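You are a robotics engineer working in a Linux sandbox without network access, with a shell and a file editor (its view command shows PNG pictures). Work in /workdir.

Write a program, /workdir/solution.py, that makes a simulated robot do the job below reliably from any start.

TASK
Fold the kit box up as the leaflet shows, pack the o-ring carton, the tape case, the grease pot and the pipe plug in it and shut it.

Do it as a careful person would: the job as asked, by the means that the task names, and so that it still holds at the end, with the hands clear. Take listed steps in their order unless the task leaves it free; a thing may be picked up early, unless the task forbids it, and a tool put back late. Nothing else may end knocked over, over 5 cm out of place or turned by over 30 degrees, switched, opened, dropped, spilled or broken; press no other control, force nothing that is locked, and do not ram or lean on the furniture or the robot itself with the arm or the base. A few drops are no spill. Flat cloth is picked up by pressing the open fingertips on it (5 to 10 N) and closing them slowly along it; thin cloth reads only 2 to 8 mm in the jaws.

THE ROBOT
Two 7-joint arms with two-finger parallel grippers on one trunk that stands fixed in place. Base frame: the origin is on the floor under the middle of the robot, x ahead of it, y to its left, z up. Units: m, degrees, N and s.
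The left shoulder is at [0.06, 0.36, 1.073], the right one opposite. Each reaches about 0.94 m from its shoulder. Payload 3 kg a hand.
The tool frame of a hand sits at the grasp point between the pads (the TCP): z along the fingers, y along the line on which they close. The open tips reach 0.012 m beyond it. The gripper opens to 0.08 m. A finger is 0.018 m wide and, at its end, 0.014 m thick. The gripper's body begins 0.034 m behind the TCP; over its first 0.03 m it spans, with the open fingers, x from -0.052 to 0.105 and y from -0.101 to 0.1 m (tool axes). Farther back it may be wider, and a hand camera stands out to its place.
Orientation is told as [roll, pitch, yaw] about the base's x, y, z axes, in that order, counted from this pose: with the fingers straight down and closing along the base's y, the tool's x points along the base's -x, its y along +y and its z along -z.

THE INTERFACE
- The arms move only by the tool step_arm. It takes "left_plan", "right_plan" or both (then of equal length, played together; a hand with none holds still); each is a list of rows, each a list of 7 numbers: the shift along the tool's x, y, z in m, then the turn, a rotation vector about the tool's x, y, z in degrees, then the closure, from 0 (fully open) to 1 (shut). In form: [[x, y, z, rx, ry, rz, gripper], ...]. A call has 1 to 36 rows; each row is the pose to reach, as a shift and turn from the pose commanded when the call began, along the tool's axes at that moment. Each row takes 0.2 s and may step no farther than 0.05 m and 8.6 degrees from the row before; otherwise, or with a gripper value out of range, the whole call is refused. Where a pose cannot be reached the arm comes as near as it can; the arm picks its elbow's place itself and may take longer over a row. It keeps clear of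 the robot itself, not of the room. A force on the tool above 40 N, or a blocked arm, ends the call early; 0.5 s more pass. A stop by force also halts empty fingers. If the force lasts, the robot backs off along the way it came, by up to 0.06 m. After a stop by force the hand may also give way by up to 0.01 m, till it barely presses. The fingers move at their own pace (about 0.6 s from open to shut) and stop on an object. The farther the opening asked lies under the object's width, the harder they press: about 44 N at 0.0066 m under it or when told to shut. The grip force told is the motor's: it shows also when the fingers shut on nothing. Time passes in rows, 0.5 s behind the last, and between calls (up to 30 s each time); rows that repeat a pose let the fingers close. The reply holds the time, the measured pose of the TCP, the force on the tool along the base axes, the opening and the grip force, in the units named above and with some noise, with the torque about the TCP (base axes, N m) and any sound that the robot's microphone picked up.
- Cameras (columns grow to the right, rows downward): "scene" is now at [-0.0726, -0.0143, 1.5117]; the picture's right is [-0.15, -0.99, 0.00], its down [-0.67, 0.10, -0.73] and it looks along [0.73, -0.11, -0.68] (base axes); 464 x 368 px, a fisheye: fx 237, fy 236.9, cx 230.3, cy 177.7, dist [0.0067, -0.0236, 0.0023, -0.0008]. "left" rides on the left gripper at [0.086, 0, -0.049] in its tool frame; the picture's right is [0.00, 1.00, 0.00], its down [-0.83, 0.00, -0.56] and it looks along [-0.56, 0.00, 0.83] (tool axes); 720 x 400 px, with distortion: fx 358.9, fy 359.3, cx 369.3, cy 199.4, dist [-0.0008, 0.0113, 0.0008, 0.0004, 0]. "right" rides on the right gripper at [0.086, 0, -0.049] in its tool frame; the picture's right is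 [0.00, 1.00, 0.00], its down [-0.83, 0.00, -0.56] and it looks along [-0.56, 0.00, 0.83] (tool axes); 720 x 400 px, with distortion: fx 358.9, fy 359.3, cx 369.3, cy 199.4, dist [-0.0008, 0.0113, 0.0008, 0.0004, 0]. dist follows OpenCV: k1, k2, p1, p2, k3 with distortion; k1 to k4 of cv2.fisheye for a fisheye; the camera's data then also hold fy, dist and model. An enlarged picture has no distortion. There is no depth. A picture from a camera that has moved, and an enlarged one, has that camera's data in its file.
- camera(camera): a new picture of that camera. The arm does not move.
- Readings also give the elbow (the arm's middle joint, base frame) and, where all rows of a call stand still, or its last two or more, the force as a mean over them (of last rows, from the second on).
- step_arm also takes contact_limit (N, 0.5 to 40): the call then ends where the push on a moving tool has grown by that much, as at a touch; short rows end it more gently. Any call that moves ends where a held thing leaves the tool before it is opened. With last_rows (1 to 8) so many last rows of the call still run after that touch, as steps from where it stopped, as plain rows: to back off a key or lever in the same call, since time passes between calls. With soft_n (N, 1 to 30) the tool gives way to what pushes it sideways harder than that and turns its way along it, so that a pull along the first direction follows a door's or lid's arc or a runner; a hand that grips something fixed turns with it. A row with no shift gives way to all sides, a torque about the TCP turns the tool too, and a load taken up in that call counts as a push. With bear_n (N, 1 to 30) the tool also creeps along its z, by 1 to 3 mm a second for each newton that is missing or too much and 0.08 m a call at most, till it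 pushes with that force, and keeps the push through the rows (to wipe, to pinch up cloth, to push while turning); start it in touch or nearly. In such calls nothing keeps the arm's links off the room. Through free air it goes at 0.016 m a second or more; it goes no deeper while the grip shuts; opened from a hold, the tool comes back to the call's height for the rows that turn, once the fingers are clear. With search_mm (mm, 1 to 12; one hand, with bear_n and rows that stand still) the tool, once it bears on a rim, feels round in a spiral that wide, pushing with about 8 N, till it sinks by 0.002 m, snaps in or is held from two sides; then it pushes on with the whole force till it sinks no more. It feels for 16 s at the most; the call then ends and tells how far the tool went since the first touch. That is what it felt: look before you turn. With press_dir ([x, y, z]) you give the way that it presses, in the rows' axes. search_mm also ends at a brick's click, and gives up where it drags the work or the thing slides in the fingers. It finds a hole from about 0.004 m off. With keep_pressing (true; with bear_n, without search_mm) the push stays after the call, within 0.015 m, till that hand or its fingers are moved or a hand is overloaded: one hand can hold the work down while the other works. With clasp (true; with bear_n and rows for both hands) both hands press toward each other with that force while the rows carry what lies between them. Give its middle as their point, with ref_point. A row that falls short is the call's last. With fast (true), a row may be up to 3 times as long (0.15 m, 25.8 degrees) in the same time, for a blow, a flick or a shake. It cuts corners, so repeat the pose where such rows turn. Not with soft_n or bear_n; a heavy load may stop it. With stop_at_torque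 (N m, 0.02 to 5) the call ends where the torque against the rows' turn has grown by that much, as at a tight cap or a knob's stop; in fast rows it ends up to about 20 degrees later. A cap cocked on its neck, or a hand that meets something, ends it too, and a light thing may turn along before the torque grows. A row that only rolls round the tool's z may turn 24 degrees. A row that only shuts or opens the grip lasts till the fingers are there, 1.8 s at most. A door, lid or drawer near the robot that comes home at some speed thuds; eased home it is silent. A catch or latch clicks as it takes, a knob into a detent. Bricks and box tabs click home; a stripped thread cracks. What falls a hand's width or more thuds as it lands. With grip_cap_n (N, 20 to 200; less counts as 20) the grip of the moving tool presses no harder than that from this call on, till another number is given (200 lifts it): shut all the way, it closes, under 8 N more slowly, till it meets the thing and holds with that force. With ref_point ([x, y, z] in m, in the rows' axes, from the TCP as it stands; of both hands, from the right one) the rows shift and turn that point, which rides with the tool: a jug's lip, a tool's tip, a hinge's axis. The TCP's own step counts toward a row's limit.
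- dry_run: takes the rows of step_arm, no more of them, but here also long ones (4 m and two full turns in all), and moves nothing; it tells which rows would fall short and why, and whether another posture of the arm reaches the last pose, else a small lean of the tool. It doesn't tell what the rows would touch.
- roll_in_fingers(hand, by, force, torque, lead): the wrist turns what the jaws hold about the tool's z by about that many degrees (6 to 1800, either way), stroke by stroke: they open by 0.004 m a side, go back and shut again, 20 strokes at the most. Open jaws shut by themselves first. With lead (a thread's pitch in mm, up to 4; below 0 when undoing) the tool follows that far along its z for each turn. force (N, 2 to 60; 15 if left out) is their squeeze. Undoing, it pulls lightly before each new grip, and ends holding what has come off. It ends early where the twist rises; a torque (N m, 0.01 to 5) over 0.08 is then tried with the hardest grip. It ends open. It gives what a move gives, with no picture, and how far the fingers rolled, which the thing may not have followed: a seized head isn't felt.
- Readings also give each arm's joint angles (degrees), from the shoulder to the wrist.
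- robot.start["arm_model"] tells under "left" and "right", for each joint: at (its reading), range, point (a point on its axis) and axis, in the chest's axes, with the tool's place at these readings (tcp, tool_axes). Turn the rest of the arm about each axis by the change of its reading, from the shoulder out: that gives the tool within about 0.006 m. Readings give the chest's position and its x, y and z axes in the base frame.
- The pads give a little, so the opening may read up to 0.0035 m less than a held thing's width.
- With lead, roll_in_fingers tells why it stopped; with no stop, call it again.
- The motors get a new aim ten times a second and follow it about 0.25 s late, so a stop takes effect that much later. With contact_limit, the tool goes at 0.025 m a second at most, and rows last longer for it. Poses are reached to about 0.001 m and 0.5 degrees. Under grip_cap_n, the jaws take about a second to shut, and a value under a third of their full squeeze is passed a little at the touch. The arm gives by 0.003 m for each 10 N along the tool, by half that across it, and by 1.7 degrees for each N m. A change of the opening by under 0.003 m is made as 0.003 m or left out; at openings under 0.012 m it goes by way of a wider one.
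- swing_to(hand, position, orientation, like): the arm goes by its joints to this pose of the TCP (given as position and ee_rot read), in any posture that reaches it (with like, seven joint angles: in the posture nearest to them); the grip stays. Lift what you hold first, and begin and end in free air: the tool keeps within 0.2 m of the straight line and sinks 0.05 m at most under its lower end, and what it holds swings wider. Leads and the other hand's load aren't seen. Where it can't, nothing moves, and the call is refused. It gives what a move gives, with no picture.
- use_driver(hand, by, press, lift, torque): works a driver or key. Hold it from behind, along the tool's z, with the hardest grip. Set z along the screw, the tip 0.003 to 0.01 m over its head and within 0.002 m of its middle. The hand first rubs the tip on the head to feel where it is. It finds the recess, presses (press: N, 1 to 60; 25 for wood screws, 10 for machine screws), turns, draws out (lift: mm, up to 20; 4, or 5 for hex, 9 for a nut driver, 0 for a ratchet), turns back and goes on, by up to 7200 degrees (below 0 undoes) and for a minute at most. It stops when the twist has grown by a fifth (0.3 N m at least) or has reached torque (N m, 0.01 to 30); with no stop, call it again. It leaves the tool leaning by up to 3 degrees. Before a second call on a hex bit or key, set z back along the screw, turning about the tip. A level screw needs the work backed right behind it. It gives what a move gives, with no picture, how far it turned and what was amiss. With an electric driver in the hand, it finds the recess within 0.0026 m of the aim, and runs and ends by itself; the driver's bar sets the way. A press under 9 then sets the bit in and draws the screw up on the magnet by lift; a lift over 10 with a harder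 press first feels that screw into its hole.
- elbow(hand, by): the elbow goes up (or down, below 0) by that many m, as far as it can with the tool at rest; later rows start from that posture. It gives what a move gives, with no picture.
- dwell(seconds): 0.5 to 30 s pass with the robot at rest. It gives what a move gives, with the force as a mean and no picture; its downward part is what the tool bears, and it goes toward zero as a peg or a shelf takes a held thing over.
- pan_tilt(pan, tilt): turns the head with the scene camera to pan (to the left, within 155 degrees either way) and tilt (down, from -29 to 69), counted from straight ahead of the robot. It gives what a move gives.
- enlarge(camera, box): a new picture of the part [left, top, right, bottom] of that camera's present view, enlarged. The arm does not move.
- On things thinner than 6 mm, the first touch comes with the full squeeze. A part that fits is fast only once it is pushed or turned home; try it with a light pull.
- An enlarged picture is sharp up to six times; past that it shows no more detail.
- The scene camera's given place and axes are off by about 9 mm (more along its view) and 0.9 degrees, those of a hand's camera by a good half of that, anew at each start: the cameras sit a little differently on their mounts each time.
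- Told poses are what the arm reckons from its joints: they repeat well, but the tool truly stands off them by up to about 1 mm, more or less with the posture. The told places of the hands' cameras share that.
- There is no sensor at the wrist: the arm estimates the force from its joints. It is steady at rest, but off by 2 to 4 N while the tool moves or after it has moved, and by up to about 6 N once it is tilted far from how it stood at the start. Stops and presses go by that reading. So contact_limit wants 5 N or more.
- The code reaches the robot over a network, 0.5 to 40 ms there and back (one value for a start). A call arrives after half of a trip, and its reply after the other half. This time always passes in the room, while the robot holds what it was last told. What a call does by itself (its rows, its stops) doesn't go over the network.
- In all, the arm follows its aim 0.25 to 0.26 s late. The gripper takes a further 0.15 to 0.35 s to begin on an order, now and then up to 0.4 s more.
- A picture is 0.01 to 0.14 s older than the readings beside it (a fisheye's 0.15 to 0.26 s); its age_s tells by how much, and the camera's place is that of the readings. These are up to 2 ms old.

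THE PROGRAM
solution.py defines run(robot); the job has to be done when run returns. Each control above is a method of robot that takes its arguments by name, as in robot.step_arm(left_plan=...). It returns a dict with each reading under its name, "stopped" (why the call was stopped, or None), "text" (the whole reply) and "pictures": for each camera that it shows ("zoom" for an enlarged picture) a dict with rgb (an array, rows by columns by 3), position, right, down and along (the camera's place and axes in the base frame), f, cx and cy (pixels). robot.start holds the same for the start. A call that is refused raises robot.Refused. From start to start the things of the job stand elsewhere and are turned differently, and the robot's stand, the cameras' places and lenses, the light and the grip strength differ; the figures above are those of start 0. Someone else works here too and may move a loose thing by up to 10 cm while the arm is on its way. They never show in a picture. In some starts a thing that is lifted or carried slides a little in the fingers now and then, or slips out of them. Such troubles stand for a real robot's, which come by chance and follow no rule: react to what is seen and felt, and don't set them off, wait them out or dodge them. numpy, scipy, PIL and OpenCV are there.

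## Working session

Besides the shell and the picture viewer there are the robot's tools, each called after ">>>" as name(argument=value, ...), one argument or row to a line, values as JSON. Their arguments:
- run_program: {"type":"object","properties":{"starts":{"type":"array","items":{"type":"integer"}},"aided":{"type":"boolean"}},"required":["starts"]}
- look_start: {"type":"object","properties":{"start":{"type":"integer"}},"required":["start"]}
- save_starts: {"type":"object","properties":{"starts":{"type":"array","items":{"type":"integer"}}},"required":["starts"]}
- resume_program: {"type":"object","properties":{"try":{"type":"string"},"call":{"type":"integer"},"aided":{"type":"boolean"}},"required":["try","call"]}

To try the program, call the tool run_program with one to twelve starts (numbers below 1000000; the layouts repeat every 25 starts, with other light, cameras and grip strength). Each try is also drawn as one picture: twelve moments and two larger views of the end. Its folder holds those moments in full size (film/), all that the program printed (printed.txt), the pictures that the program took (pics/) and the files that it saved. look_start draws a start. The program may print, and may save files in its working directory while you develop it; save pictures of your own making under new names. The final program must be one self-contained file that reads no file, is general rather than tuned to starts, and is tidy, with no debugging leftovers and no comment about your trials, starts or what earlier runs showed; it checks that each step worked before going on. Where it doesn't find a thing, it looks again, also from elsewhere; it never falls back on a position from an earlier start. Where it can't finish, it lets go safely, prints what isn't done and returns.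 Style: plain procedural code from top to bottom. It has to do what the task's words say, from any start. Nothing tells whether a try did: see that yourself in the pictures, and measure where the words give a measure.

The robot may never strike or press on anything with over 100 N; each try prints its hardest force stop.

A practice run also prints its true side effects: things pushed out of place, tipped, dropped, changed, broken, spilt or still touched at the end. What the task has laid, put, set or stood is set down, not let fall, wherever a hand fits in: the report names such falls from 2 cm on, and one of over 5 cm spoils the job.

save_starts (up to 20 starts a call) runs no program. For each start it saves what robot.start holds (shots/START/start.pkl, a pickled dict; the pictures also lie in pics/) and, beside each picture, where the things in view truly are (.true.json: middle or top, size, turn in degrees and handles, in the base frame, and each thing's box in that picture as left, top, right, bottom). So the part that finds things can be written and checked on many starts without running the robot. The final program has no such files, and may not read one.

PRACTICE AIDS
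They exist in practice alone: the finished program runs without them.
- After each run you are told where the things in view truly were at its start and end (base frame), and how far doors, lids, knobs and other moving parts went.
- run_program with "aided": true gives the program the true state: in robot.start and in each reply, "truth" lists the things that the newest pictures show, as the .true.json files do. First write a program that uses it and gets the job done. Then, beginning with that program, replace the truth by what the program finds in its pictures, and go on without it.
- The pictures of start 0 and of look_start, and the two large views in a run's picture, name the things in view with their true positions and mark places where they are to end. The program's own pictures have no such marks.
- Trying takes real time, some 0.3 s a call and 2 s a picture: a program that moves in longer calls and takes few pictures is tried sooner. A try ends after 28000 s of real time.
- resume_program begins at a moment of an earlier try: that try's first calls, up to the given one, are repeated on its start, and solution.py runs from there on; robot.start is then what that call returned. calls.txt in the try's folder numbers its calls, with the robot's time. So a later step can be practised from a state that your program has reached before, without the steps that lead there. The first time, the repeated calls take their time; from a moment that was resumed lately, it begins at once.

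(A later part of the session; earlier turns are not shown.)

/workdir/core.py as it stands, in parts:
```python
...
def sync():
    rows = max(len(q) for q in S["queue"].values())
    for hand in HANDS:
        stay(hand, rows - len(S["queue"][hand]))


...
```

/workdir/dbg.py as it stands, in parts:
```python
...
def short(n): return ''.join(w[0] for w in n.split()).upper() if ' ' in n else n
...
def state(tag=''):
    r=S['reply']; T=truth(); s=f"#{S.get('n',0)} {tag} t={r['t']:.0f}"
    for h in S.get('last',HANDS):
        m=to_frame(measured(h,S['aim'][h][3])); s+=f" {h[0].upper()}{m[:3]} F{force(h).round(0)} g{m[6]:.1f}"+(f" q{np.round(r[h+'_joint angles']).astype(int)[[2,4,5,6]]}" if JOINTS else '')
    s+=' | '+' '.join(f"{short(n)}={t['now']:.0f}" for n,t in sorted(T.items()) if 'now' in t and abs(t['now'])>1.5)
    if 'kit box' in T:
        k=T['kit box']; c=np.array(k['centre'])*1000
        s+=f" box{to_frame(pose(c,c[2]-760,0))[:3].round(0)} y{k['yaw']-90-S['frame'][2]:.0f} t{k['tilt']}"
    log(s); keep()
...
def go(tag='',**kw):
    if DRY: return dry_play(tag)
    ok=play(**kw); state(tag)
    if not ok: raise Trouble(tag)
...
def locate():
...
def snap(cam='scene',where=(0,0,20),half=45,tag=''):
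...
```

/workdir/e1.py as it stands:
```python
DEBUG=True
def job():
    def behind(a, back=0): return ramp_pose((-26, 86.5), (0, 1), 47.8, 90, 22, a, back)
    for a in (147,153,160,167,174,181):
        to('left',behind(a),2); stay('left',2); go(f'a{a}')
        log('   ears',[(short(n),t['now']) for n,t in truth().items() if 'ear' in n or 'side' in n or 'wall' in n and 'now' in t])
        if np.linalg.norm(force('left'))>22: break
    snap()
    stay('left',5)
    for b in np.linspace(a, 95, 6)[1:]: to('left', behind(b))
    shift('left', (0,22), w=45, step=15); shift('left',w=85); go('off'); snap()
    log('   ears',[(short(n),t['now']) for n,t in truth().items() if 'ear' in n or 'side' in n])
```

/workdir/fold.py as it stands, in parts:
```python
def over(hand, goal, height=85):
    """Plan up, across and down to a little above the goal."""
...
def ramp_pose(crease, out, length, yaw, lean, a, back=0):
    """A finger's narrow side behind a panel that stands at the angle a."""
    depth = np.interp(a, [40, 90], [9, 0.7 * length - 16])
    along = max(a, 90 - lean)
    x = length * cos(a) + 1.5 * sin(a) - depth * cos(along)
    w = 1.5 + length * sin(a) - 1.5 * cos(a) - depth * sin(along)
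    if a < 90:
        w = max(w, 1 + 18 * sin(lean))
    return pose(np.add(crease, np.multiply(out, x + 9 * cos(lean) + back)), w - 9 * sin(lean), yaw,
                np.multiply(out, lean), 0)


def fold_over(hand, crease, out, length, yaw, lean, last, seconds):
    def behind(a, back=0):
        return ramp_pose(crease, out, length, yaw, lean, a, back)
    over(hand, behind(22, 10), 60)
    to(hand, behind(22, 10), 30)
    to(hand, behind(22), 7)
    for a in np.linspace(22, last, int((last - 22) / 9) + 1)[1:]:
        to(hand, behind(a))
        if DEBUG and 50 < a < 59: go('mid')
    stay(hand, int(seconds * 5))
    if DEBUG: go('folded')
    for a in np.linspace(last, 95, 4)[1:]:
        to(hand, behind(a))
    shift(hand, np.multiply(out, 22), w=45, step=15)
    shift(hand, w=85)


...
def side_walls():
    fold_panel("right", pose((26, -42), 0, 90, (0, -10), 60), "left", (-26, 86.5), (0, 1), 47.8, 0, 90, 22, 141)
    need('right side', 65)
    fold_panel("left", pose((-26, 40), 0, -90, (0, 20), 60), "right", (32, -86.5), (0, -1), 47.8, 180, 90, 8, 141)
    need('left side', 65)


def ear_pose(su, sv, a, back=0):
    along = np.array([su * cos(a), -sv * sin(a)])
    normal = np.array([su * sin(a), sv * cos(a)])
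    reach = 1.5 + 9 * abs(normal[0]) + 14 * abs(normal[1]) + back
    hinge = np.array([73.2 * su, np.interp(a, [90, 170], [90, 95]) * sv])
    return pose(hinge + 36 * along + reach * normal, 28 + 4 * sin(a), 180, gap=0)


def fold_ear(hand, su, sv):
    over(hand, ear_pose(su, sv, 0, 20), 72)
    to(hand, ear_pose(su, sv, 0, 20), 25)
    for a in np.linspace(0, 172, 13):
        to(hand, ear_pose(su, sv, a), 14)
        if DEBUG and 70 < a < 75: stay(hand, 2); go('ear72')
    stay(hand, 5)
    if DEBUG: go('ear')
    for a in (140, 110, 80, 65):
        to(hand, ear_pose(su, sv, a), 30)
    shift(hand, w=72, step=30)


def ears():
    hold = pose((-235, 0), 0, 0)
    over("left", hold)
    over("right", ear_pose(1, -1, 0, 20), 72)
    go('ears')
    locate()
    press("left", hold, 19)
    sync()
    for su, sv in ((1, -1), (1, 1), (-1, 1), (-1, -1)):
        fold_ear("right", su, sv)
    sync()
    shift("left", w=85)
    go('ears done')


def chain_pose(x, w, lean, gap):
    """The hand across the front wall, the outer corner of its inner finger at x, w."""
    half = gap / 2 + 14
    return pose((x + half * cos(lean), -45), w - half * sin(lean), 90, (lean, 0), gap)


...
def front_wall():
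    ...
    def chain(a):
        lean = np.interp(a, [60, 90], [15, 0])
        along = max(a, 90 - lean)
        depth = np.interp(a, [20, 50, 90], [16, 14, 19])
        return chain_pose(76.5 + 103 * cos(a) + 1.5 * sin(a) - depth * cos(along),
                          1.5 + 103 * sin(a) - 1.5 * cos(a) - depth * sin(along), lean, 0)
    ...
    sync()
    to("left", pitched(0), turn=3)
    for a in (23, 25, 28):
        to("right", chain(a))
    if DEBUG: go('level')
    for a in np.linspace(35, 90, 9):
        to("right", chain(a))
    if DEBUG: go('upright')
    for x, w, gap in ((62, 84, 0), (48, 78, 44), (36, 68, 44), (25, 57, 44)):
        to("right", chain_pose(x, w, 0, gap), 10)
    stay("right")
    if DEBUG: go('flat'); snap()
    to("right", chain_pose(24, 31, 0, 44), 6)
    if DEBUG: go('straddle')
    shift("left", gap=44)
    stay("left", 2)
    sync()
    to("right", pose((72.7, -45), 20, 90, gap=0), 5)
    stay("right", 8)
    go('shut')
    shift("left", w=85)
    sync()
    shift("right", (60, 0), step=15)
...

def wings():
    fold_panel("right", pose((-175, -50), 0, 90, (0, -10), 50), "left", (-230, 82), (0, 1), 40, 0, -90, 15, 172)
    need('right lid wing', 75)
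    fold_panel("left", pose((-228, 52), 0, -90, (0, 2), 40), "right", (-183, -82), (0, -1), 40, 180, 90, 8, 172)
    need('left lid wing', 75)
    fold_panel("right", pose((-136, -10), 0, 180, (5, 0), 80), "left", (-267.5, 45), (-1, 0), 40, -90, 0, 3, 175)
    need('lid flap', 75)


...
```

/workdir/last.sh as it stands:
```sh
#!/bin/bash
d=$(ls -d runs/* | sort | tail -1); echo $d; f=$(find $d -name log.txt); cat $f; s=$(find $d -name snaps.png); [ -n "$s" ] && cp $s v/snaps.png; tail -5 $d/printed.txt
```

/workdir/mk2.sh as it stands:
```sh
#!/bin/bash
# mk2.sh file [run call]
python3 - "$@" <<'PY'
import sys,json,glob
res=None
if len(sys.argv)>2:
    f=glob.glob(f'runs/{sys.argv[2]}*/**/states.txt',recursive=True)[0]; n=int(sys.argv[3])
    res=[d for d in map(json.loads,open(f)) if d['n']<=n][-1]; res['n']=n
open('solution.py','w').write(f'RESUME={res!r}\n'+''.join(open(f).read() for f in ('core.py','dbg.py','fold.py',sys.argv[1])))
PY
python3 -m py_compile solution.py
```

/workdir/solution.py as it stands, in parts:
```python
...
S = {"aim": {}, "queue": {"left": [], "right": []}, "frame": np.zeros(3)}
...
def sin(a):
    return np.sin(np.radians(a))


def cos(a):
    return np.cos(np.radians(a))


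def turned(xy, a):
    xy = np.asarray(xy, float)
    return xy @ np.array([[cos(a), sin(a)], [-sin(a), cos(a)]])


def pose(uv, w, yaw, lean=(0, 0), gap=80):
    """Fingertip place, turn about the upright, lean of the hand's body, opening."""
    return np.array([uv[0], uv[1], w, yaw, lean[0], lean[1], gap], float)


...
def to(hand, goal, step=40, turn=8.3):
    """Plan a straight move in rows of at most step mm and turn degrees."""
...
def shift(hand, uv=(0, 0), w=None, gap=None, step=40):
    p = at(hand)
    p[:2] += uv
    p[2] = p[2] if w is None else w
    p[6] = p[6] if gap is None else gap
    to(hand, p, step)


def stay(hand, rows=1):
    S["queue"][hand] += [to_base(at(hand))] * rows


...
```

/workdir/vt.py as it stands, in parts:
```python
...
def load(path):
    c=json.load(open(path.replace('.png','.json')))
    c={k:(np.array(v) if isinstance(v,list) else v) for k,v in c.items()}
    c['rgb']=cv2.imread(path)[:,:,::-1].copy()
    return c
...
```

>>> resume_program(
  try="021_start15",
  call=15,
  aided=true,
)

```text
start 15: the program crashed; ended at 42 s after 1 calls; force stops 0; side effects: kit box is still touched; kit box right side is still touched; picture: runs/027_start15/film.png
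truly, at the start (base frame, m): kit box middle [0.621, -0.054, 0.761], turned 53.0 degrees; o-ring carton middle [0.851, -0.284, 0.775], turned -46.0 degrees; kit box inside top [0.62, -0.053, 0.763], turned 53.0 degrees; tape case middle [0.915, -0.352, 0.774], turned -46.0 degrees; grease pot middle [0.791, -0.343, 0.775], turned -46.0 degrees; pipe plug middle [0.856, -0.41, 0.775], turned -31.0 degrees; kit box back wall middle [0.54, 0.006, 0.761], turned to 0.0 degrees (shut 90.0, open 0.0); kit box right side middle [0.687, 0.035, 0.761], turned to -0.0 degrees (shut 90.0, open 0.0); kit box right back ear middle [0.606, 0.095, 0.761], turned to -0.0 degrees (shut 90.0, open 0.0); outlet tailpiece middle [0.753, 0.084, 0.791], turned -159.0 degrees; outlet union nut middle [0.746, 0.101, 0.791], turned 21.0 degrees; clear check valve middle [0.724, 0.158, 0.791], turned 21.0 degrees; kit box front wall middle [0.702, -0.114, 0.761], turned to 0.0 degrees (shut 90.0, open 0.0); kit box lid middle [0.463, 0.063, 0.761], turned to -0.0 degrees (shut 90.0, open 0.0); kit box right lid wing middle [0.521, 0.145, 0.761], turned to 0.0 degrees (shut 90.0, open 0.0); kit box right front ear middle [0.769, -0.026, 0.761], turned to 0.0 degrees (shut 90.0, open 0.0)
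truly, at the end (base frame, m): kit box middle [0.573, -0.091, 0.761], turned 46.0 degrees; kit box inside top [0.571, -0.09, 0.763], turned 46.0 degrees; kit box right side middle [0.62, -0.041, 0.778], turned to 137.0 degrees (shut 90.0, open 0.0); kit box left side middle [0.496, -0.171, 0.762], turned to 0.0 degrees (shut 90.0, open 0.0); kit box right back ear middle [0.549, 0.029, 0.779], turned to -4.6 degrees (shut 90.0, open 0.0); kit box front wall middle [0.646, -0.16, 0.762], turned to 0.0 degrees (shut 90.0, open 0.0); kit box left front ear middle [0.571, -0.241, 0.762], turned to 0.0 degrees (shut 90.0, open 0.0); kit box wall top middle [0.665, -0.179, 0.762], turned to -0.0 degrees (shut 90.0, open 0.0); kit box back wall middle [0.5, -0.021, 0.761], turned to 0.0 degrees (shut 90.0, open 0.0); kit box inner wall middle [0.685, -0.198, 0.762], turned to -0.0 degrees (shut 90.0, open 0.0); kit box left back ear middle [0.424, -0.102, 0.762], turned to 0.0 degrees (shut 90.0, open 0.0); kit box right lid wing middle [0.498, 0.119, 0.762], turned to 0.0 degrees (shut 90.0, open 0.0); kit box lid middle [0.431, 0.045, 0.761], turned to -0.0 degrees (shut 90.0, open 0.0); clear check valve middle [0.724, 0.158, 0.791], turned 21.0 degrees; kit box left lid wing middle [0.359, -0.026, 0.762], turned to 0.0 degrees (shut 90.0, open 0.0); inlet union nut middle [0.702, 0.215, 0.791], turned -159.0 degrees
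truly, parts that move: kit box back wall turns from 90 (shut) to 0 (open) degrees: 0 at the start, 0 to 0 on the way, 0 at the end; kit box right side turns from 90 (shut) to 0 (open) degrees: -0 at the start, -0 to 137 on the way, 137 at the end; kit box right back ear turns from 90 (shut) to 0 (open) degrees: -0 at the start, -4.6 to -0 on the way, -4.6 at the end; kit box front wall turns from 90 (shut) to 0 (open) degrees: 0 at the start, 0 to 0 on the way, 0 at the end; kit box lid turns from 90 (shut) to 0 (open) degrees: -0 at the start, -0 to -0 on the way, -0 at the end; kit box right lid wing turns from 90 (shut) to 0 (open) degrees: 0 at the start, 0 to 0 on the way, 0 at the end; kit box right front ear turns from 90 (shut) to 0 (open) degrees: 0 at the start, 0 to 0 on the way, 0 at the end; kit box lid flap turns from 90 (shut) to 0 (open) degrees: 0 at the start, 0 to 0 on the way, 0 at the end
Traceback (most recent call last):
  File "solution.py", line 241, in run
    try: job()
         ~~~^^
  File "solution.py", line 555, in job
    log('   ears',[(short(n),t['now']) for n,t in truth().items() if 'ear' in n or 'side' in n or 'wall' in n and 'now' in t])
                             ~^^^^^^^
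KeyError: 'now'
```

```bash
cd /workdir && ./last.sh | cut -c1-260
```

```text
runs/027_start15
#16 a147 t=42 L[-25.6  72.4  20.8] F[-2.  6.  8.] g0.0 q[12 17 47 63] | RS=137 box[ 0. -0.  1.] y-0 t0
         ~~~^^
  File "solution.py", line 555, in job
    log('   ears',[(short(n),t['now']) for n,t in truth().items() if 'ear' in n or 'side' in n or 'wall' in n and 'now' in t])
                             ~^^^^^^^
KeyError: 'now'
```

```bash
cd /workdir && sed -i "s/if 'ear' in n or 'side' in n or 'wall' in n and 'now' in t\]/if 'now' in t and 'right' in n]/; s/if 'ear' in n or 'side' in n\]/if 'now' in t and 'right' in n]/" e1.py && sed -i 's/(147,153,160,167,174,181)/(147,155,163,171,180,190)/; s/>22: break/>25: break/' e1.py && ./mk2.sh e1.py 021 15
```

```text
(no output)
```

>>> resume_program(
  try="021_start15",
  call=15,
  aided=true,
)

```text
start 15: the program ran to its end; ended at 53 s after 10 calls; force stops 0; side effects: kit box is still touched; picture: runs/028_start15/film.png
truly, at the start (base frame, m): kit box middle [0.621, -0.054, 0.761], turned 53.0 degrees; o-ring carton middle [0.851, -0.284, 0.775], turned -46.0 degrees; kit box inside top [0.62, -0.053, 0.763], turned 53.0 degrees; tape case middle [0.915, -0.352, 0.774], turned -46.0 degrees; grease pot middle [0.791, -0.343, 0.775], turned -46.0 degrees; pipe plug middle [0.856, -0.41, 0.775], turned -31.0 degrees; kit box back wall middle [0.54, 0.006, 0.761], turned to 0.0 degrees (shut 90.0, open 0.0); kit box right side middle [0.687, 0.035, 0.761], turned to -0.0 degrees (shut 90.0, open 0.0); kit box right back ear middle [0.606, 0.095, 0.761], turned to -0.0 degrees (shut 90.0, open 0.0); outlet tailpiece middle [0.753, 0.084, 0.791], turned -159.0 degrees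; outlet union nut middle [0.746, 0.101, 0.791], turned 21.0 degrees; clear check valve middle [0.724, 0.158, 0.791], turned 21.0 degrees; kit box front wall middle [0.702, -0.114, 0.761], turned to 0.0 degrees (shut 90.0, open 0.0); kit box lid middle [0.463, 0.063, 0.761], turned to -0.0 degrees (shut 90.0, open 0.0); kit box right lid wing middle [0.521, 0.145, 0.761], turned to 0.0 degrees (shut 90.0, open 0.0); kit box right front ear middle [0.769, -0.026, 0.761], turned to 0.0 degrees (shut 90.0, open 0.0)
truly, at the end (base frame, m): kit box middle [0.573, -0.091, 0.761], turned 46.0 degrees; kit box inside top [0.572, -0.09, 0.763], turned 46.0 degrees; kit box left side middle [0.496, -0.171, 0.762], turned to 0.0 degrees (shut 90.0, open 0.0); kit box right side middle [0.632, -0.029, 0.786], turned to 91.8 degrees (shut 90.0, open 0.0); kit box front wall middle [0.646, -0.16, 0.762], turned to 0.0 degrees (shut 90.0, open 0.0); kit box right back ear middle [0.572, 0.048, 0.786], turned to -30.3 degrees (shut 90.0, open 0.0); kit box left front ear middle [0.571, -0.241, 0.762], turned to 0.0 degrees (shut 90.0, open 0.0); kit box wall top middle [0.666, -0.179, 0.762], turned to -0.0 degrees (shut 90.0, open 0.0); kit box back wall middle [0.5, -0.021, 0.762], turned to 0.0 degrees (shut 90.0, open 0.0); kit box inner wall middle [0.685, -0.198, 0.762], turned to -0.0 degrees (shut 90.0, open 0.0); kit box left back ear middle [0.424, -0.101, 0.762], turned to 0.0 degrees (shut 90.0, open 0.0); kit box right front ear middle [0.714, -0.084, 0.786], turned to -34.0 degrees (shut 90.0, open 0.0); clear check valve middle [0.724, 0.158, 0.791], turned 21.0 degrees; kit box right lid wing middle [0.498, 0.119, 0.762], turned to 0.0 degrees (shut 90.0, open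 0.0); inlet union nut middle [0.702, 0.215, 0.791], turned -159.0 degrees; kit box lid middle [0.431, 0.045, 0.762], turned to -0.0 degrees (shut 90.0, open 0.0)
truly, parts that move: kit box back wall turns from 90 (shut) to 0 (open) degrees: 0 at the start, 0 to 0 on the way, 0 at the end; kit box right side turns from 90 (shut) to 0 (open) degrees: -0 at the start, -0 to 156.9 on the way, 91.8 at the end; kit box right back ear turns from 90 (shut) to 0 (open) degrees: -0 at the start, -58.4 to -0 on the way, -30.3 at the end; kit box front wall turns from 90 (shut) to 0 (open) degrees: 0 at the start, 0 to 0 on the way, 0 at the end; kit box lid turns from 90 (shut) to 0 (open) degrees: -0 at the start, -0 to -0 on the way, -0 at the end; kit box right lid wing turns from 90 (shut) to 0 (open) degrees: 0 at the start, 0 to 0 on the way, 0 at the end; kit box right front ear turns from 90 (shut) to 0 (open) degrees: 0 at the start, -65.5 to 0 on the way, -34 at the end; kit box left side turns from 90 (shut) to 0 (open) degrees: 0 at the start, 0 to 0 on the way, 0 at the end
```

```bash
cd /workdir && ./last.sh | cut -c1-260
```

```text
runs/028_start15
#16 a147 t=42 L[-25.6  72.4  20.8] F[-2.  6.  8.] g0.0 q[12 17 47 63] | RBE=-5 RFE=-5 RS=137 box[ 0. -0.  1.] y-0 t0
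   ears [('RS', 137.0), ('RBE', -4.6), ('RFE', -4.6), ('RLW', 0.0)]
#17 a155 t=44 L[-25.7  70.4  18.5] F[-5.  6. 11.] g0.0 q[13 17 47 63] | RBE=-14 RFE=-14 RS=142 box[ 0. -0.  1.] y-0 t0
   ears [('RS', 141.7), ('RBE', -14.5), ('RFE', -14.5), ('RLW', 0.0)]
#18 a163 t=45 L[-25.5  69.4  17.1] F[-6.  5. 16.] g0.0 q[13 17 47 63] | RBE=-24 RFE=-24 RS=145 box[ 0. -0.  1.] y-0 t0
   ears [('RS', 145.3), ('RBE', -24.0), ('RFE', -24.0), ('RLW', 0.0)]
#19 a171 t=47 L[-25.4  67.6  14.8] F[-7.  6. 20.] g0.0 q[13 17 47 63] | RBE=-40 RFE=-40 RS=150 box[ 0. -0.  1.] y-0 t0
   ears [('RS', 150.3), ('RBE', -40.1), ('RFE', -40.2), ('RLW', 0.0)]
#20 a180 t=48 L[-25.3  66.   11.9] F[-8.  6. 23.] g0.0 q[13 17 47 63] | RBE=-58 RFE=-64 RS=156 box[ 0. -0.  1.] y-0 t0
   ears [('RS', 156.4), ('RBE', -58.1), ('RFE', -63.8), ('RLW', 0.0)]
#21 a190 t=50 L[-25.3  65.9  11.6] F[-12.   4.  33.] g0.0 q[13 17 47 63] | RBE=-58 RFE=-66 RS=157 box[ 0. -0.  1.] y-0 t0
   ears [('RS', 156.9), ('RBE', -58.4), ('RFE', -65.5), ('RLW', 0.0)]
#24 off t=53 L[-26.7 115.5  85.4] F[-0.  2.  1.] g0.0 q[12 16 56 62] | RBE=-30 RFE=-34 RS=92 box[ 0. -0.  1.] y-0 t0
   ears [('RS', 91.8), ('RBE', -30.3), ('RFE', -34.0), ('RLW', 0.0)]
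real 25
```

```bash
cd /workdir
python3 - <<'PY'
s=open('fold.py').read()
s=s.replace("depth = np.interp(a, [40, 90], [9, 0.7 * length - 16])","depth = np.interp(a, [40, 90], [9, 12])")
s=s.replace("47.8, 0, 90, 22, 141)","47.8, 0, 90, 22, 170)").replace("47.8, 180, 90, 8, 141)","47.8, 180, 90, 8, 170)")
s=s.replace('''    for a in np.linspace(22, last, int((last - 22) / 9) + 1)[1:]:
        to(hand, behind(a))
        if DEBUG and 50 < a < 59: go('mid')
''','''    for a in [*np.linspace(31, 130, 12), *np.linspace(136, last, 8)]:
        to(hand, behind(a))
''')
s=s.replace("for a in np.linspace(last, 95, 4)[1:]:","for a in np.linspace(last, 95, 5)[1:]:")
a=s.index('def ear_pose'); b=s.index('def ears')
s=s[:a]+'''def ear_pose(su, sv, a, back=0):
    """The inner finger behind an ear at the angle a, the outer one outside the wall."""
    along = np.array([su * cos(a), -sv * sin(a)])
    normal = np.array([su * sin(a), sv * cos(a)])
    reach = 1.5 + 9 * abs(normal[0]) + 7 * abs(normal[1]) + back
    u, v = np.array([73.2 * su, 86.5 * sv]) + 36 * along + reach * normal
    gap = 36 if a < 125 else 81.5 - abs(v)
    return pose((u, v + sv * (7 + gap / 2)), 28, 180, gap=gap)


def fold_ear(hand, su, sv):
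    over(hand, ear_pose(su, sv, -40, 10), 72)
    to(hand, ear_pose(su, sv, -40, 10), 25)
    for a in np.linspace(-40, 168, 14):
        to(hand, ear_pose(su, sv, a), 14)
        if DEBUG and 70 < a < 75: stay(hand, 2); go('ear72')
    stay(hand, 6)
    if DEBUG: go('ear')
    for a in (140, 140, 120, 95, 70):
        to(hand, ear_pose(su, sv, a), 30)
    shift(hand, w=72, step=30)
    if DEBUG: go('up')


'''+s[b:]
s=s.replace("over(\"right\", ear_pose(1, -1, 0, 20), 72)","over(\"right\", ear_pose(1, -1, -40, 10), 72)")
s=s.replace("((1, -1), (1, 1), (-1, 1), (-1, -1))","((1, -1), (1, 1), (-1, 1), (-1, -1))")
s=s.replace("depth = np.interp(a, [20, 50, 90], [16, 14, 19])","depth = np.interp(a, [20, 50, 90], [16, 14, 11])")
a=s.index("    for x, w, gap in ((62, 84, 0)"); b=s.index('    shift("left", gap=44)')
s=s[:a]+'''    def roll(a):
        wall = np.interp(a, [40, 70], [91, 87])
        x, w = np.array([76.5, 1.5]) + turned((48, 0), wall) + turned((1.5, 46), a)
        return chain_pose(x, w, 0, 36)
    to("right", roll(24))
    stay("right", 3)
    for a in np.linspace(24, 88, 7)[1:]:
        to("right", roll(a))
        if DEBUG and 40 < a < 50: stay("right"); go('roll45')
    stay("right")
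    if DEBUG: go('flat'); snap()
    for a in np.linspace(8, 45, 5):
        x, w = np.array([72, 50]) + turned((-25, 1.5), a)
        to("right", chain_pose(x - 14, w, 0, 36))
    if DEBUG: stay("right"); go('45')
    shift("right", w=20, step=5)
    if DEBUG: go('straddle')
'''+s[b:]
open('fold.py','w').write(s)
s=open('dbg.py').read()
s=s.replace("""' '.join(f"{short(n)}={t['now']:.0f}" for n,t in sorted(T.items()) if 'now' in t and abs(t['now'])>1.5)""","""' '.join(f"{short(n)}={t['now']:.0f}" for n,t in sorted(T.items()) if 'now' in t and abs(t['now'])>1.5 and abs(t['now']-S.setdefault('shown',{}).get(n,0))>.7)
    S.setdefault('shown',{}).update({n:t['now'] for n,t in T.items() if 'now' in t})""")
open('dbg.py','w').write(s)
PY
cat > e1.py <<'E'
DEBUG=True
def job():
    locate()
    side_walls()
    ears(); snap()
    front_wall(); snap()
E
./mk2.sh e1.py 012 10 && python3 fake.py; grep -n "truth" solution.py | head -3; python3 - <<'PY'
import pickle
d=pickle.load(open('/workdir/shots/15/start.pkl','rb')); print(d.keys())
PY
```

```text
sim time 121.00000000000004
[]
132:def truth(): return {t['name'].replace('kit box ',''):t for t in S['reply'].get('truth',[])}
139:    elif 'truth' in r: S['reply']=dict(S['reply'],truth=r['truth'])
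140:    for n,t in truth().items():
dict_keys(['stopped', 'text', 't', 'left_position', 'left_ee_rot', 'left_contact_force', 'left_moment', 'left_grip_width', 'left_finger_force', 'left_joint angles', 'left_elbow', 'right_position', 'right_ee_rot', 'right_contact_force', 'right_moment', 'right_grip_width', 'right_finger_force', 'right_joint angles', 'right_elbow', 'chest position', 'chest axes', 'head pan, tilt', 'pictures', 'arm_model'])
```

>>> resume_program(
  try="012_start15",
  call=10,
  aided=true,
)

```text
start 15: the program ran to its end; ended at 83 s after 17 calls; force stops 1, the hardest at 40 N; side effects: kit box lid is still touched; kit box left front ear is still touched; picture: runs/029_start15/film.png
truly, at the start (base frame, m): kit box middle [0.621, -0.054, 0.761], turned 53.0 degrees; o-ring carton middle [0.851, -0.284, 0.775], turned -46.0 degrees; kit box inside top [0.62, -0.053, 0.763], turned 53.0 degrees; tape case middle [0.915, -0.352, 0.774], turned -46.0 degrees; grease pot middle [0.791, -0.343, 0.775], turned -46.0 degrees; pipe plug middle [0.856, -0.41, 0.775], turned -31.0 degrees; kit box back wall middle [0.54, 0.006, 0.761], turned to 0.0 degrees (shut 90.0, open 0.0); kit box right side middle [0.687, 0.035, 0.761], turned to -0.0 degrees (shut 90.0, open 0.0); kit box right back ear middle [0.606, 0.095, 0.761], turned to -0.0 degrees (shut 90.0, open 0.0); outlet tailpiece middle [0.753, 0.084, 0.791], turned -159.0 degrees; outlet union nut middle [0.746, 0.101, 0.791], turned 21.0 degrees; clear check valve middle [0.724, 0.158, 0.791], turned 21.0 degrees; kit box front wall middle [0.702, -0.114, 0.761], turned to 0.0 degrees (shut 90.0, open 0.0); kit box lid middle [0.463, 0.063, 0.761], turned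 to -0.0 degrees (shut 90.0, open 0.0); kit box right lid wing middle [0.521, 0.145, 0.761], turned to 0.0 degrees (shut 90.0, open 0.0); kit box right front ear middle [0.769, -0.026, 0.761], turned to 0.0 degrees (shut 90.0, open 0.0)
truly, at the end (base frame, m): kit box middle [0.587, -0.069, 0.762], turned 52.0 degrees; kit box inside top [0.585, -0.068, 0.763], turned 52.0 degrees; kit box lid middle [0.432, 0.052, 0.761], turned to 0.0 degrees (shut 90.0, open 0.0); kit box left front ear middle [0.618, -0.195, 0.785], turned to 8.9 degrees (shut 90.0, open 0.0); kit box lid flap middle [0.361, 0.108, 0.762], turned to 0.1 degrees (shut 90.0, open 0.0); kit box left lid wing middle [0.368, -0.025, 0.762], turned to 0.2 degrees (shut 90.0, open 0.0); kit box left side middle [0.535, -0.135, 0.786], turned to 95.5 degrees (shut 90.0, open 0.0); kit box right lid wing middle [0.492, 0.133, 0.762], turned to 0.1 degrees (shut 90.0, open 0.0); kit box front wall middle [0.666, -0.131, 0.761], turned to 0.0 degrees (shut 90.0, open 0.0); kit box wall top middle [0.687, -0.148, 0.762], turned to 1.2 degrees (shut 90.0, open 0.0); kit box back wall middle [0.507, -0.007, 0.762], turned to -0.0 degrees (shut 90.0, open 0.0); kit box inner wall middle [0.709, -0.165, 0.763], turned to 1.3 degrees (shut 90.0, open 0.0); kit box left back ear middle [0.45, -0.086, 0.787], turned to -29.8 degrees (shut 90.0, open 0.0); kit box right front ear middle [0.727, -0.048, 0.785], turned to -31.5 degrees (shut 90.0, open 0.0); kit box right side middle [0.641, 0.0, 0.786], turned to 87.0 degrees (shut 90.0, open 0.0); green goods tray middle [0.853, -0.346, 0.766], turned -46.0 degrees
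truly, parts that move: kit box back wall turns from 90 (shut) to 0 (open) degrees: 0 at the start, 0 to 0 on the way, -0 at the end; kit box right side turns from 90 (shut) to 0 (open) degrees: -0 at the start, -0 to 156.2 on the way, 87 at the end; kit box right back ear turns from 90 (shut) to 0 (open) degrees: -0 at the start, -0 to -0 on the way, -0 at the end; kit box front wall turns from 90 (shut) to 0 (open) degrees: 0 at the start, 0 to 0 on the way, 0 at the end; kit box lid turns from 90 (shut) to 0 (open) degrees: -0 at the start, -0 to -0 on the way, 0 at the end; kit box right lid wing turns from 90 (shut) to 0 (open) degrees: 0 at the start, 0 to 0.1 on the way, 0.1 at the end; kit box right front ear turns from 90 (shut) to 0 (open) degrees: 0 at the start, -31.5 to 0 on the way, -31.5 at the end; kit box lid flap turns from 90 (shut) to 0 (open) degrees: 0 at the start, 0 to 0.1 on the way, 0.1 at the end
```

```bash
cd /workdir && ./last.sh | cut -c1-260
```

```text
runs/029_start15
frame [572.9 -90.4 -43.9] 9
#11 above t=20 L[-26.  100.5  85. ] F[-0.  3. -0.] g80.1 q[ 20 -14  46  -4] R[ 25.4 -42.1  85.2] F[-3.  1.  0.] g59.9 q[ -1  12  19 -32] |  box[ 0. -0.  2.] y-0 t0
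frame [572.9 -90.5 -44. ] 8
#12 pry1 t=26 L[-27.3  89.9  20.7] F[-2. 14.  2.] g80.1 q[ 18 -16  40  -1] R[ 26.1 -41.9   4.6] F[-4. -6. 19.] g59.9 q[  3  14  10 -36] | RS=23 box[-0.  0.  1.] y-0 t0
#13 pry2 t=30 L[-26.4  71.1  37.3] F[-1.  9.  2.] g80.1 q[ 18 -16  41   0] | RS=60 box[-0.  0.  1.] y-0 t0
#15 folded t=42 L[-25.8  62.1  14.3] F[-7.  6. 15.] g0.0 q[14 15 47 64] | RS=156 box[0. 1. 1.] y-0 t0
#16 done t=45 L[-25.5 114.9  85.3] F[-2.  3.  0.] g0.0 q[13 15 56 63] R[ 25.5 -42.7  84.6] F[-1.  1. -1.] g59.9 q[  0  11  19 -32] | RS=87 box[ 0. -0.  2.] y-0 t0
#18 above t=50 L[-26.4  39.8  85. ] F[-1.  2.  1.] g60.2 q[ 47 -18  51 -92] R[  32.1 -100.2   84.9] F[ 0.  0. -2.] g80.1 q[  13   -4   26 -113] |  box[ 0. -0.  2.] y-0 t0
frame [572.9 -90.5 -43.9] 8
#19 pry1 t=56 L[-24.5  42.3   5.7] F[-4.  5. 16.] g60.2 q[ 41 -22  45 -92] R[ 32.8 -87.6  18.5] F[ 2. -8. -6.] g80.1 q[   8   -7   18 -110] | LS=21 box[1. 3. 1.] y1 t0
#20 pry2 t=60 R[ 32.  -71.   36.9] F[-1. -8.  4.] g80.1 q[   9   -7   23 -109] | LS=55 box[2. 4. 1.] y1 t0
#22 folded t=73 R[ 31.9 -61.2  16.1] F[ -3. -10.  16.] g0.0 q[ -1  18  12 -39] | LBE=-60 LFE=-54 LS=155 box[3. 3. 1.] y1 t0
#23 done t=75 L[-26.5  39.4  84.9] F[-1.  2.  1.] g60.2 q[ 46 -18  50 -92] R[  32.3 -116.1   85.2] F[-3. -0. -2.] g0.0 q[ -4  14  18 -39] | LBE=-30 LFE=-27 LS=87 box[1. 3. 2.] y1 t0
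#24 ears t=78 L[-235.2   -0.    85.2] F[ 0.  3. -2.] g80.1 q[ 31 -10  26   4] R[  86.5 -152.3   72. ] F[-0.  1. -1.] g36.1 q[   5   -3   26 -122] |  box[1. 3. 2.] y1 t0
frame [576.  -89.2 -43.2] 9
   STOP 25 stopped in row 22 (left hand): the force on the tool passed its limit at 40 N (the readings are from after the stop); the commanded pose is now the measured one
#25 ear72 t=83 L[-235.7    0.3    3.2] F[0. 2. 2.] g80.1 q[ 18 -27  16  17] R[103.6 -83.5  30.6] F[-1.  1.  0.] g36.1 q[   3   -3   26 -119] | LFE=9 LS=96 box[-6. 22.  2.] y5 t0
TROUBLE ear72
real 95
```

```bash
cd /workdir && python3 - <<'PY'
s=open('fold.py').read()
a=s.index('def ear_pose'); b=s.index('def ears')
s=s[:a]+'''def ear_pose(su, sv, a, back=0):
    """The outer finger behind an ear that stands at the angle a."""
    along = np.array([su * cos(a), -sv * sin(a)])
    normal = np.array([su * sin(a), sv * cos(a)])
    reach = 1.5 + 9 * abs(normal[0]) + 7 * abs(normal[1]) + back
    u, v = np.array([73.2 * su, 86.5 * sv]) + np.interp(a, [60, 120], [42, 36]) * along + reach * normal
    return pose((u, v - sv * 25), np.interp(a, [60, 115], [9, 28]), 180, gap=36)


def fold_ear(hand, su, sv):
    over(hand, ear_pose(su, sv, -36, 8), 72)
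    to(hand, ear_pose(su, sv, -36, 8), 25)
    for a in np.linspace(-36, 170, 14):
        to(hand, ear_pose(su, sv, a), 14)
        if DEBUG and 20 < a < 30: stay(hand, 2); go('ear27')
    stay(hand, 6)
    if DEBUG: go('ear')
    for a in (140, 110, 80):
        p = ear_pose(su, sv, a, 4)
        p[2] = 28
        to(hand, p, 30)
    shift(hand, w=72, step=30)
    if DEBUG: go('up')


'''+s[b:]
s=s.replace("ear_pose(1, -1, -40, 10)","ear_pose(1, -1, -36, 8)")
s=s.replace('''        fold_ear("right", su, sv)
    sync()
''','''        fold_ear("right", su, sv)
    over("right", pose((20, -90), 0, 180, gap=36), 72)
    shift("right", w=30, step=25)
    shift("right", (0, 22), step=8)
    stay("right", 3)
    if DEBUG: go('tap')
    shift("right", (0, -16), step=8)
    shift("right", w=72, step=30)
    sync()
''')
open('fold.py','w').write(s)
PY
cat > e1.py <<'E'
DEBUG=True
def job():
    locate()
    ears(); snap()
    front_wall(); snap()
E
./mk2.sh e1.py 029 23 && python3 fake.py
```

```text
sim time 64.39999999999999
[]
```

>>> resume_program(
  try="029_start15",
  call=23,
  aided=true,
)

```text
start 15: the program ran to its end; ended at 143 s after 30 calls; force stops 0; side effects: none; picture: runs/030_start15/film.png
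truly, at the start (base frame, m): kit box middle [0.621, -0.054, 0.761], turned 53.0 degrees; o-ring carton middle [0.851, -0.284, 0.775], turned -46.0 degrees; kit box inside top [0.62, -0.053, 0.763], turned 53.0 degrees; tape case middle [0.915, -0.352, 0.774], turned -46.0 degrees; grease pot middle [0.791, -0.343, 0.775], turned -46.0 degrees; pipe plug middle [0.856, -0.41, 0.775], turned -31.0 degrees; kit box back wall middle [0.54, 0.006, 0.761], turned to 0.0 degrees (shut 90.0, open 0.0); kit box right side middle [0.687, 0.035, 0.761], turned to -0.0 degrees (shut 90.0, open 0.0); kit box right back ear middle [0.606, 0.095, 0.761], turned to -0.0 degrees (shut 90.0, open 0.0); outlet tailpiece middle [0.753, 0.084, 0.791], turned -159.0 degrees; outlet union nut middle [0.746, 0.101, 0.791], turned 21.0 degrees; clear check valve middle [0.724, 0.158, 0.791], turned 21.0 degrees; kit box front wall middle [0.702, -0.114, 0.761], turned to 0.0 degrees (shut 90.0, open 0.0); kit box lid middle [0.463, 0.063, 0.761], turned to -0.0 degrees (shut 90.0, open 0.0); kit box right lid wing middle [0.521, 0.145, 0.761], turned to 0.0 degrees (shut 90.0, open 0.0); kit box right front ear middle [0.769, -0.026, 0.761], turned to 0.0 degrees (shut 90.0, open 0.0)
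truly, at the end (base frame, m): kit box middle [0.621, -0.13, 0.762], turned 47.0 degrees; o-ring carton middle [0.851, -0.284, 0.775], turned -46.0 degrees; kit box inside top [0.62, -0.128, 0.763], turned 47.0 degrees; kit box wall top middle [0.675, -0.18, 0.811], turned to 69.9 degrees (shut 90.0, open 0.0); kit box left front ear middle [0.635, -0.222, 0.786], turned to 89.6 degrees (shut 90.0, open 0.0); kit box right back ear middle [0.607, -0.034, 0.786], turned to 86.5 degrees (shut 90.0, open 0.0); kit box inner wall middle [0.672, -0.177, 0.788], turned to 108.3 degrees (shut 90.0, open 0.0); kit box front wall middle [0.677, -0.182, 0.786], turned to 89.7 degrees (shut 90.0, open 0.0); kit box left side middle [0.561, -0.193, 0.786], turned to 88.5 degrees (shut 90.0, open 0.0); kit box right side middle [0.68, -0.066, 0.786], turned to 88.5 degrees (shut 90.0, open 0.0); kit box right front ear middle [0.714, -0.137, 0.786], turned to 89.6 degrees (shut 90.0, open 0.0); kit box back wall middle [0.547, -0.061, 0.762], turned to -0.1 degrees (shut 90.0, open 0.0); kit box right lid wing middle [0.544, 0.08, 0.762], turned to 0.3 degrees (shut 90.0, open 0.0); kit box lid middle [0.478, 0.005, 0.761], turned to 0.0 degrees (shut 90.0, open 0.0); kit box left back ear middle [0.525, -0.122, 0.786], turned to 86.5 degrees (shut 90.0, open 0.0); clear check valve middle [0.724, 0.158, 0.791], turned 21.0 degrees
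truly, parts that move: kit box back wall turns from 90 (shut) to 0 (open) degrees: 0 at the start, -0.3 to 7.5 on the way, -0.1 at the end; kit box right side turns from 90 (shut) to 0 (open) degrees: -0 at the start, -0 to 156.2 on the way, 88.5 at the end; kit box right back ear turns from 90 (shut) to 0 (open) degrees: -0 at the start, -0 to 86.9 on the way, 86.5 at the end; kit box front wall turns from 90 (shut) to 0 (open) degrees: 0 at the start, 0 to 90.6 on the way, 89.7 at the end; kit box lid turns from 90 (shut) to 0 (open) degrees: -0 at the start, -0 to 0.4 on the way, 0 at the end; kit box right lid wing turns from 90 (shut) to 0 (open) degrees: 0 at the start, 0 to 0.3 on the way, 0.3 at the end; kit box right front ear turns from 90 (shut) to 0 (open) degrees: 0 at the start, 0 to 91.4 on the way, 89.6 at the end; kit box lid flap turns from 90 (shut) to 0 (open) degrees: 0 at the start, 0 to 0.1 on the way, 0.1 at the end
```

```bash
cd /workdir && ./last.sh | cut -c1-260
```

```text
runs/030_start15
frame [576.  -89.2 -43.2] 9
#24 ears t=78 L[-234.9    0.4   85.3] F[-0.  2. -2.] g80.1 q[ 30 -10  25   4] R[  94.6 -102.7   71.7] F[-0.  0. -1.] g36.1 q[   5   -2   30 -121] | LBE=-30 LFE=-27 LS=87 RS=87 box[-0.  0.  2.] y0 t0
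frame [576.  -89.2 -43.2] 9
#25 ear27 t=83 L[-235.3   -0.4    2.8] F[-6.  2. 20.] g80.1 q[ 18 -28  15  17] R[115.3 -53.1   9.3] F[-1. -0. -2.] g36.1 q[   4   -5   28 -119] | LFE=29 box[ 1. -1.  2.] y0 t0
#26 ear t=86 R[ 38.7 -45.4  27.7] F[-1.  2. -1.] g35.8 q[   6   -6   27 -111] | LFE=165 LS=78 box[1. 0. 2.] y0 t0
#27 up t=88 R[ 95.  -25.5  71.7] F[-1.  1. -2.] g36.1 q[   5   -3   36 -116] | LFE=88 box[1. 0. 2.] y0 t0
#28 ear27 t=91 R[115.7  52.7   9.5] F[1. 2. 0.] g36.1 q[   4   -4   39 -114] |  box[ 1. -1.  2.] y0 t0
#29 ear t=94 R[39.4 44.8 28.4] F[-0.  0. -3.] g36.1 q[   6   -6   36 -108] | RS=80 box[ 1. -1.  2.] y0 t0
#30 up t=96 R[95.5 23.9 71.7] F[-0. -0. -1.] g36.1 q[   6   -5   40 -113] |  box[ 1. -1.  2.] y0 t0
#31 ear27 t=101 R[-116.4   52.5    8.9] F[-1.  1. -0.] g36.1 q[ 57 -65  53 -60] | RS=85 box[ 1. -1.  2.] y0 t0
#32 ear t=104 R[-39.4  44.5  28.3] F[ 2. -0. -1.] g35.8 q[ 58 -63  54 -68] | RS=77 box[ 1. -1.  2.] y0 t0
#33 up t=106 R[-95.6  24.   72.3] F[-0.  1. -2.] g36.1 q[ 64 -60  54 -63] |  box[ 1. -1.  2.] y0 t0
#34 ear27 t=109 R[-116.7  -53.2    9.2] F[-1.  1. -2.] g36.1 q[ 59 -70  45 -54] | LBE=29 LS=84 box[ 1. -1.  2.] y0 t0
#35 ear t=112 R[-40.  -45.4  28.4] F[ 0.  2. -1.] g35.8 q[ 60 -66  47 -65] | LBE=162 LS=77 box[ 1. -1.  2.] y0 t0
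#36 up t=114 R[-95.6 -25.3  71.3] F[-1. -0. -0.] g36.1 q[ 67 -61  51 -61] | LBE=87 box[ 1. -1.  2.] y0 t0
#37 tap t=117 R[ 19.8 -68.4  29.6] F[ 1. -2. -2.] g36.1 q[ 61 -66  48 -72] | LS=92 box[1. 0. 2.] y0 t0
#38 ears done t=119 L[-235.3   -0.3   84.7] F[-1.  2. -1.] g80.1 q[ 31 -10  26   4] R[ 20.  -84.3  71.7] F[-2.  1. -1.] g36.1 q[ 68 -62  49 -74] | LS=88 box[1. 0. 2.] y0 t0
#41 front t=122 L[-35.1  90.1  85.1] F[0. 1. 0.] g44.0 q[ 24 -21  30   3] R[203.1 -44.9  84.2] F[-1.  0. -3.] g0.0 q[ 53 -32  63 -22] | RBE=87 RFE=88 box[1. 0. 2.] y0 t0
frame [577.  -89.7 -43.2] 9
#42 pinched t=124 L[-34.8  86.7  24.3] F[1. 2. 1.] g2.8 q[ 19 -25  24   6] R[203.4 -45.4  14.2] F[-1. -0. -1.] g0.0 q[ 49 -36  58 -22] | RS=90 box[1. 1. 2.] y0 t0
#43 pitched t=125 L[-38.7  85.8  30. ] F[-0.  2.  0.] g2.8 q[ 18 -27  12   8] | BW=8 box[-1. -1. 12.] y0 t8
#44 level t=127 L[-35.4  86.6  24.6] F[-3.  2.  3.] g2.8 q[ 20 -25  24   5] R[178. -45.  30.] F[ 2. -0. -1.] g0.0 q[ 50 -36  56 -19] | FW=16 RS=92 box[-1. -0.  5.] y-1 t2
#45 upright t=130 R[ 92.6 -45.6  92.6] F[ 1. -0. -2.] g0.0 q[ 54 -43  46  -1] | FW=83 LFE=89 RFE=89 RS=90 box[-1. -1.  2.] y-1 t1
#46 roll45 t=132 R[ 78.3 -45.8  83. ] F[ 3. -2. -1.] g35.3 q[ 53 -44  44   0] | FW=91 LFE=91 RFE=91 box[-3. -0.  2.] y-1 t0
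#47 flat t=133 R[ 64.9 -45.2  53.5] F[1. 0. 2.] g35.8 q[ 50 -47  41   3] | LS=89 box[-1. -0.  1.] y-1 t0
#49 45 t=135 R[ 70.1 -44.8  36.3] F[-2. -2.  8.] g36.1 q[ 48 -49  41   5] | IW=29 LS=90 RFE=90 WT=98 box[ 0. -0.  2.] y0 t0
#50 straddle t=136 R[ 69.8 -44.7  22. ] F[-3.  0.  4.] g36.4 q[ 46 -51  40   6] | IW=48 box[1. 1. 2.] y0 t0
#51 shut t=140 L[-34.8  86.3  24.5] F[1. 2. 0.] g44.5 q[ 19 -25  24   6] R[ 72.5 -44.9  21.5] F[-0.  0.  2.] g17.9 q[ 46 -50  40   4] | IW=78 WT=84 box[4. 1. 2.] y0 t0
#52 front done t=143 L[-34.7  86.5  84.9] F[ 1.  2. -0.] g44.5 q[ 23 -21  30   4] R[132.8 -45.1  84.9] F[-1.  0. -2.] g39.5 q[ 51 -44  48  -5] | FW=90 IW=108 LS=88 RS=88 WT=70 box[60.  1.  2.] y0 t0
real 186
```

```bash
cd /workdir
python3 - <<'PY'
s=open('fold.py').read()
s=s.replace('''def wings():''','''def seat_tabs():
    over("right", pose((72.7, 0), 60, 180), 75)
    go('tabs')
    locate()
    to("right", pose((72.7, 0), 56, 180), 12)
    for w in (50, 47, 44, 42):
        to("right", pose((72.7, 0), w, 180), 2.5)
        stay("right", 2)
        go(f'w{w}')
    shift("right", w=75, step=15)
    go('seated')


def wings():''')
open('fold.py','w').write(s)
PY
cat > e1.py <<'E'
DEBUG=True
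def job():
    locate()
    seat_tabs(); snap()
    wings(); snap(where=(-100,0,20),half=60)
E
./mk2.sh e1.py 030 52 && python3 fake.py; grep -n '"n": 5[0-9]' runs/030*/states.txt | cut -c1-50 | tail -3
```

```text
sim time 91.80000000000001
[]
30:{"aim": {"left": [610.6441381470387, -2.7031634
31:{"aim": {"left": [610.6441381470387, -2.7031634
32:{"aim": {"left": [610.6441381470387, -2.7031634
```

>>> resume_program(
  try="030_start15",
  call=52,
  aided=true,
)

```text
start 15: the program ran to its end; ended at 193 s after 18 calls; force stops 0; side effects: kit box lid is still touched; kit box left dust is still touched; picture: runs/031_start15/film.png
truly, at the start (base frame, m): kit box middle [0.621, -0.054, 0.761], turned 53.0 degrees; o-ring carton middle [0.851, -0.284, 0.775], turned -46.0 degrees; kit box inside top [0.62, -0.053, 0.763], turned 53.0 degrees; tape case middle [0.915, -0.352, 0.774], turned -46.0 degrees; grease pot middle [0.791, -0.343, 0.775], turned -46.0 degrees; pipe plug middle [0.856, -0.41, 0.775], turned -31.0 degrees; kit box back wall middle [0.54, 0.006, 0.761], turned to 0.0 degrees (shut 90.0, open 0.0); kit box right side middle [0.687, 0.035, 0.761], turned to -0.0 degrees (shut 90.0, open 0.0); kit box right back ear middle [0.606, 0.095, 0.761], turned to -0.0 degrees (shut 90.0, open 0.0); outlet tailpiece middle [0.753, 0.084, 0.791], turned -159.0 degrees; outlet union nut middle [0.746, 0.101, 0.791], turned 21.0 degrees; clear check valve middle [0.724, 0.158, 0.791], turned 21.0 degrees; kit box front wall middle [0.702, -0.114, 0.761], turned to 0.0 degrees (shut 90.0, open 0.0); kit box lid middle [0.463, 0.063, 0.761], turned to -0.0 degrees (shut 90.0, open 0.0); kit box right lid wing middle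 [0.521, 0.145, 0.761], turned to 0.0 degrees (shut 90.0, open 0.0); kit box right front ear middle [0.769, -0.026, 0.761], turned to 0.0 degrees (shut 90.0, open 0.0)
truly, at the end (base frame, m): kit box middle [0.626, -0.127, 0.762], turned 48.0 degrees; o-ring carton middle [0.851, -0.284, 0.775], turned -46.0 degrees; tape case middle [0.915, -0.352, 0.774], turned -46.0 degrees; grease pot middle [0.791, -0.343, 0.775], turned -46.0 degrees; pipe plug middle [0.856, -0.41, 0.775], turned -31.0 degrees; kit box left lid wing middle [0.413, -0.064, 0.773], turned to 37.3 degrees (shut 90.0, open 0.0); kit box right lid wing middle [0.532, 0.067, 0.78], turned to 93.8 degrees (shut 90.0, open 0.0); kit box lid middle [0.48, 0.006, 0.761], turned to -0.0 degrees (shut 90.0, open 0.0); kit box lid flap middle [0.413, 0.067, 0.761], turned to 0.1 degrees (shut 90.0, open 0.0); kit box left back ear middle [0.529, -0.121, 0.787], turned to 86.5 degrees (shut 90.0, open 0.0); kit box back wall middle [0.551, -0.059, 0.762], turned to -0.0 degrees (shut 90.0, open 0.0); kit box right back ear middle [0.611, -0.031, 0.786], turned to 86.5 degrees (shut 90.0, open 0.0); kit box right side middle [0.684, -0.062, 0.786], turned to 88.0 degrees (shut 90.0, open 0.0)
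truly, parts that move: kit box back wall turns from 90 (shut) to 0 (open) degrees: 0 at the start, -0.3 to 7.5 on the way, -0 at the end; kit box right side turns from 90 (shut) to 0 (open) degrees: -0 at the start, -0 to 91.9 on the way, 88 at the end; kit box right back ear turns from 90 (shut) to 0 (open) degrees: -0 at the start, -29.1 to 161.7 on the way, 86.5 at the end; kit box front wall turns from 90 (shut) to 0 (open) degrees: 0 at the start, 0 to 90.6 on the way, 89.7 at the end; kit box lid turns from 90 (shut) to 0 (open) degrees: -0 at the start, -0 to 0.4 on the way, -0 at the end; kit box right lid wing turns from 90 (shut) to 0 (open) degrees: 0 at the start, 0 to 165.4 on the way, 93.8 at the end; kit box right front ear turns from 90 (shut) to 0 (open) degrees: 0 at the start, 0 to 89.6 on the way, 89.6 at the end; kit box left side turns from 90 (shut) to 0 (open) degrees: 86.9 at the start, 77.2 to 91.9 on the way, 87.6 at the end
```

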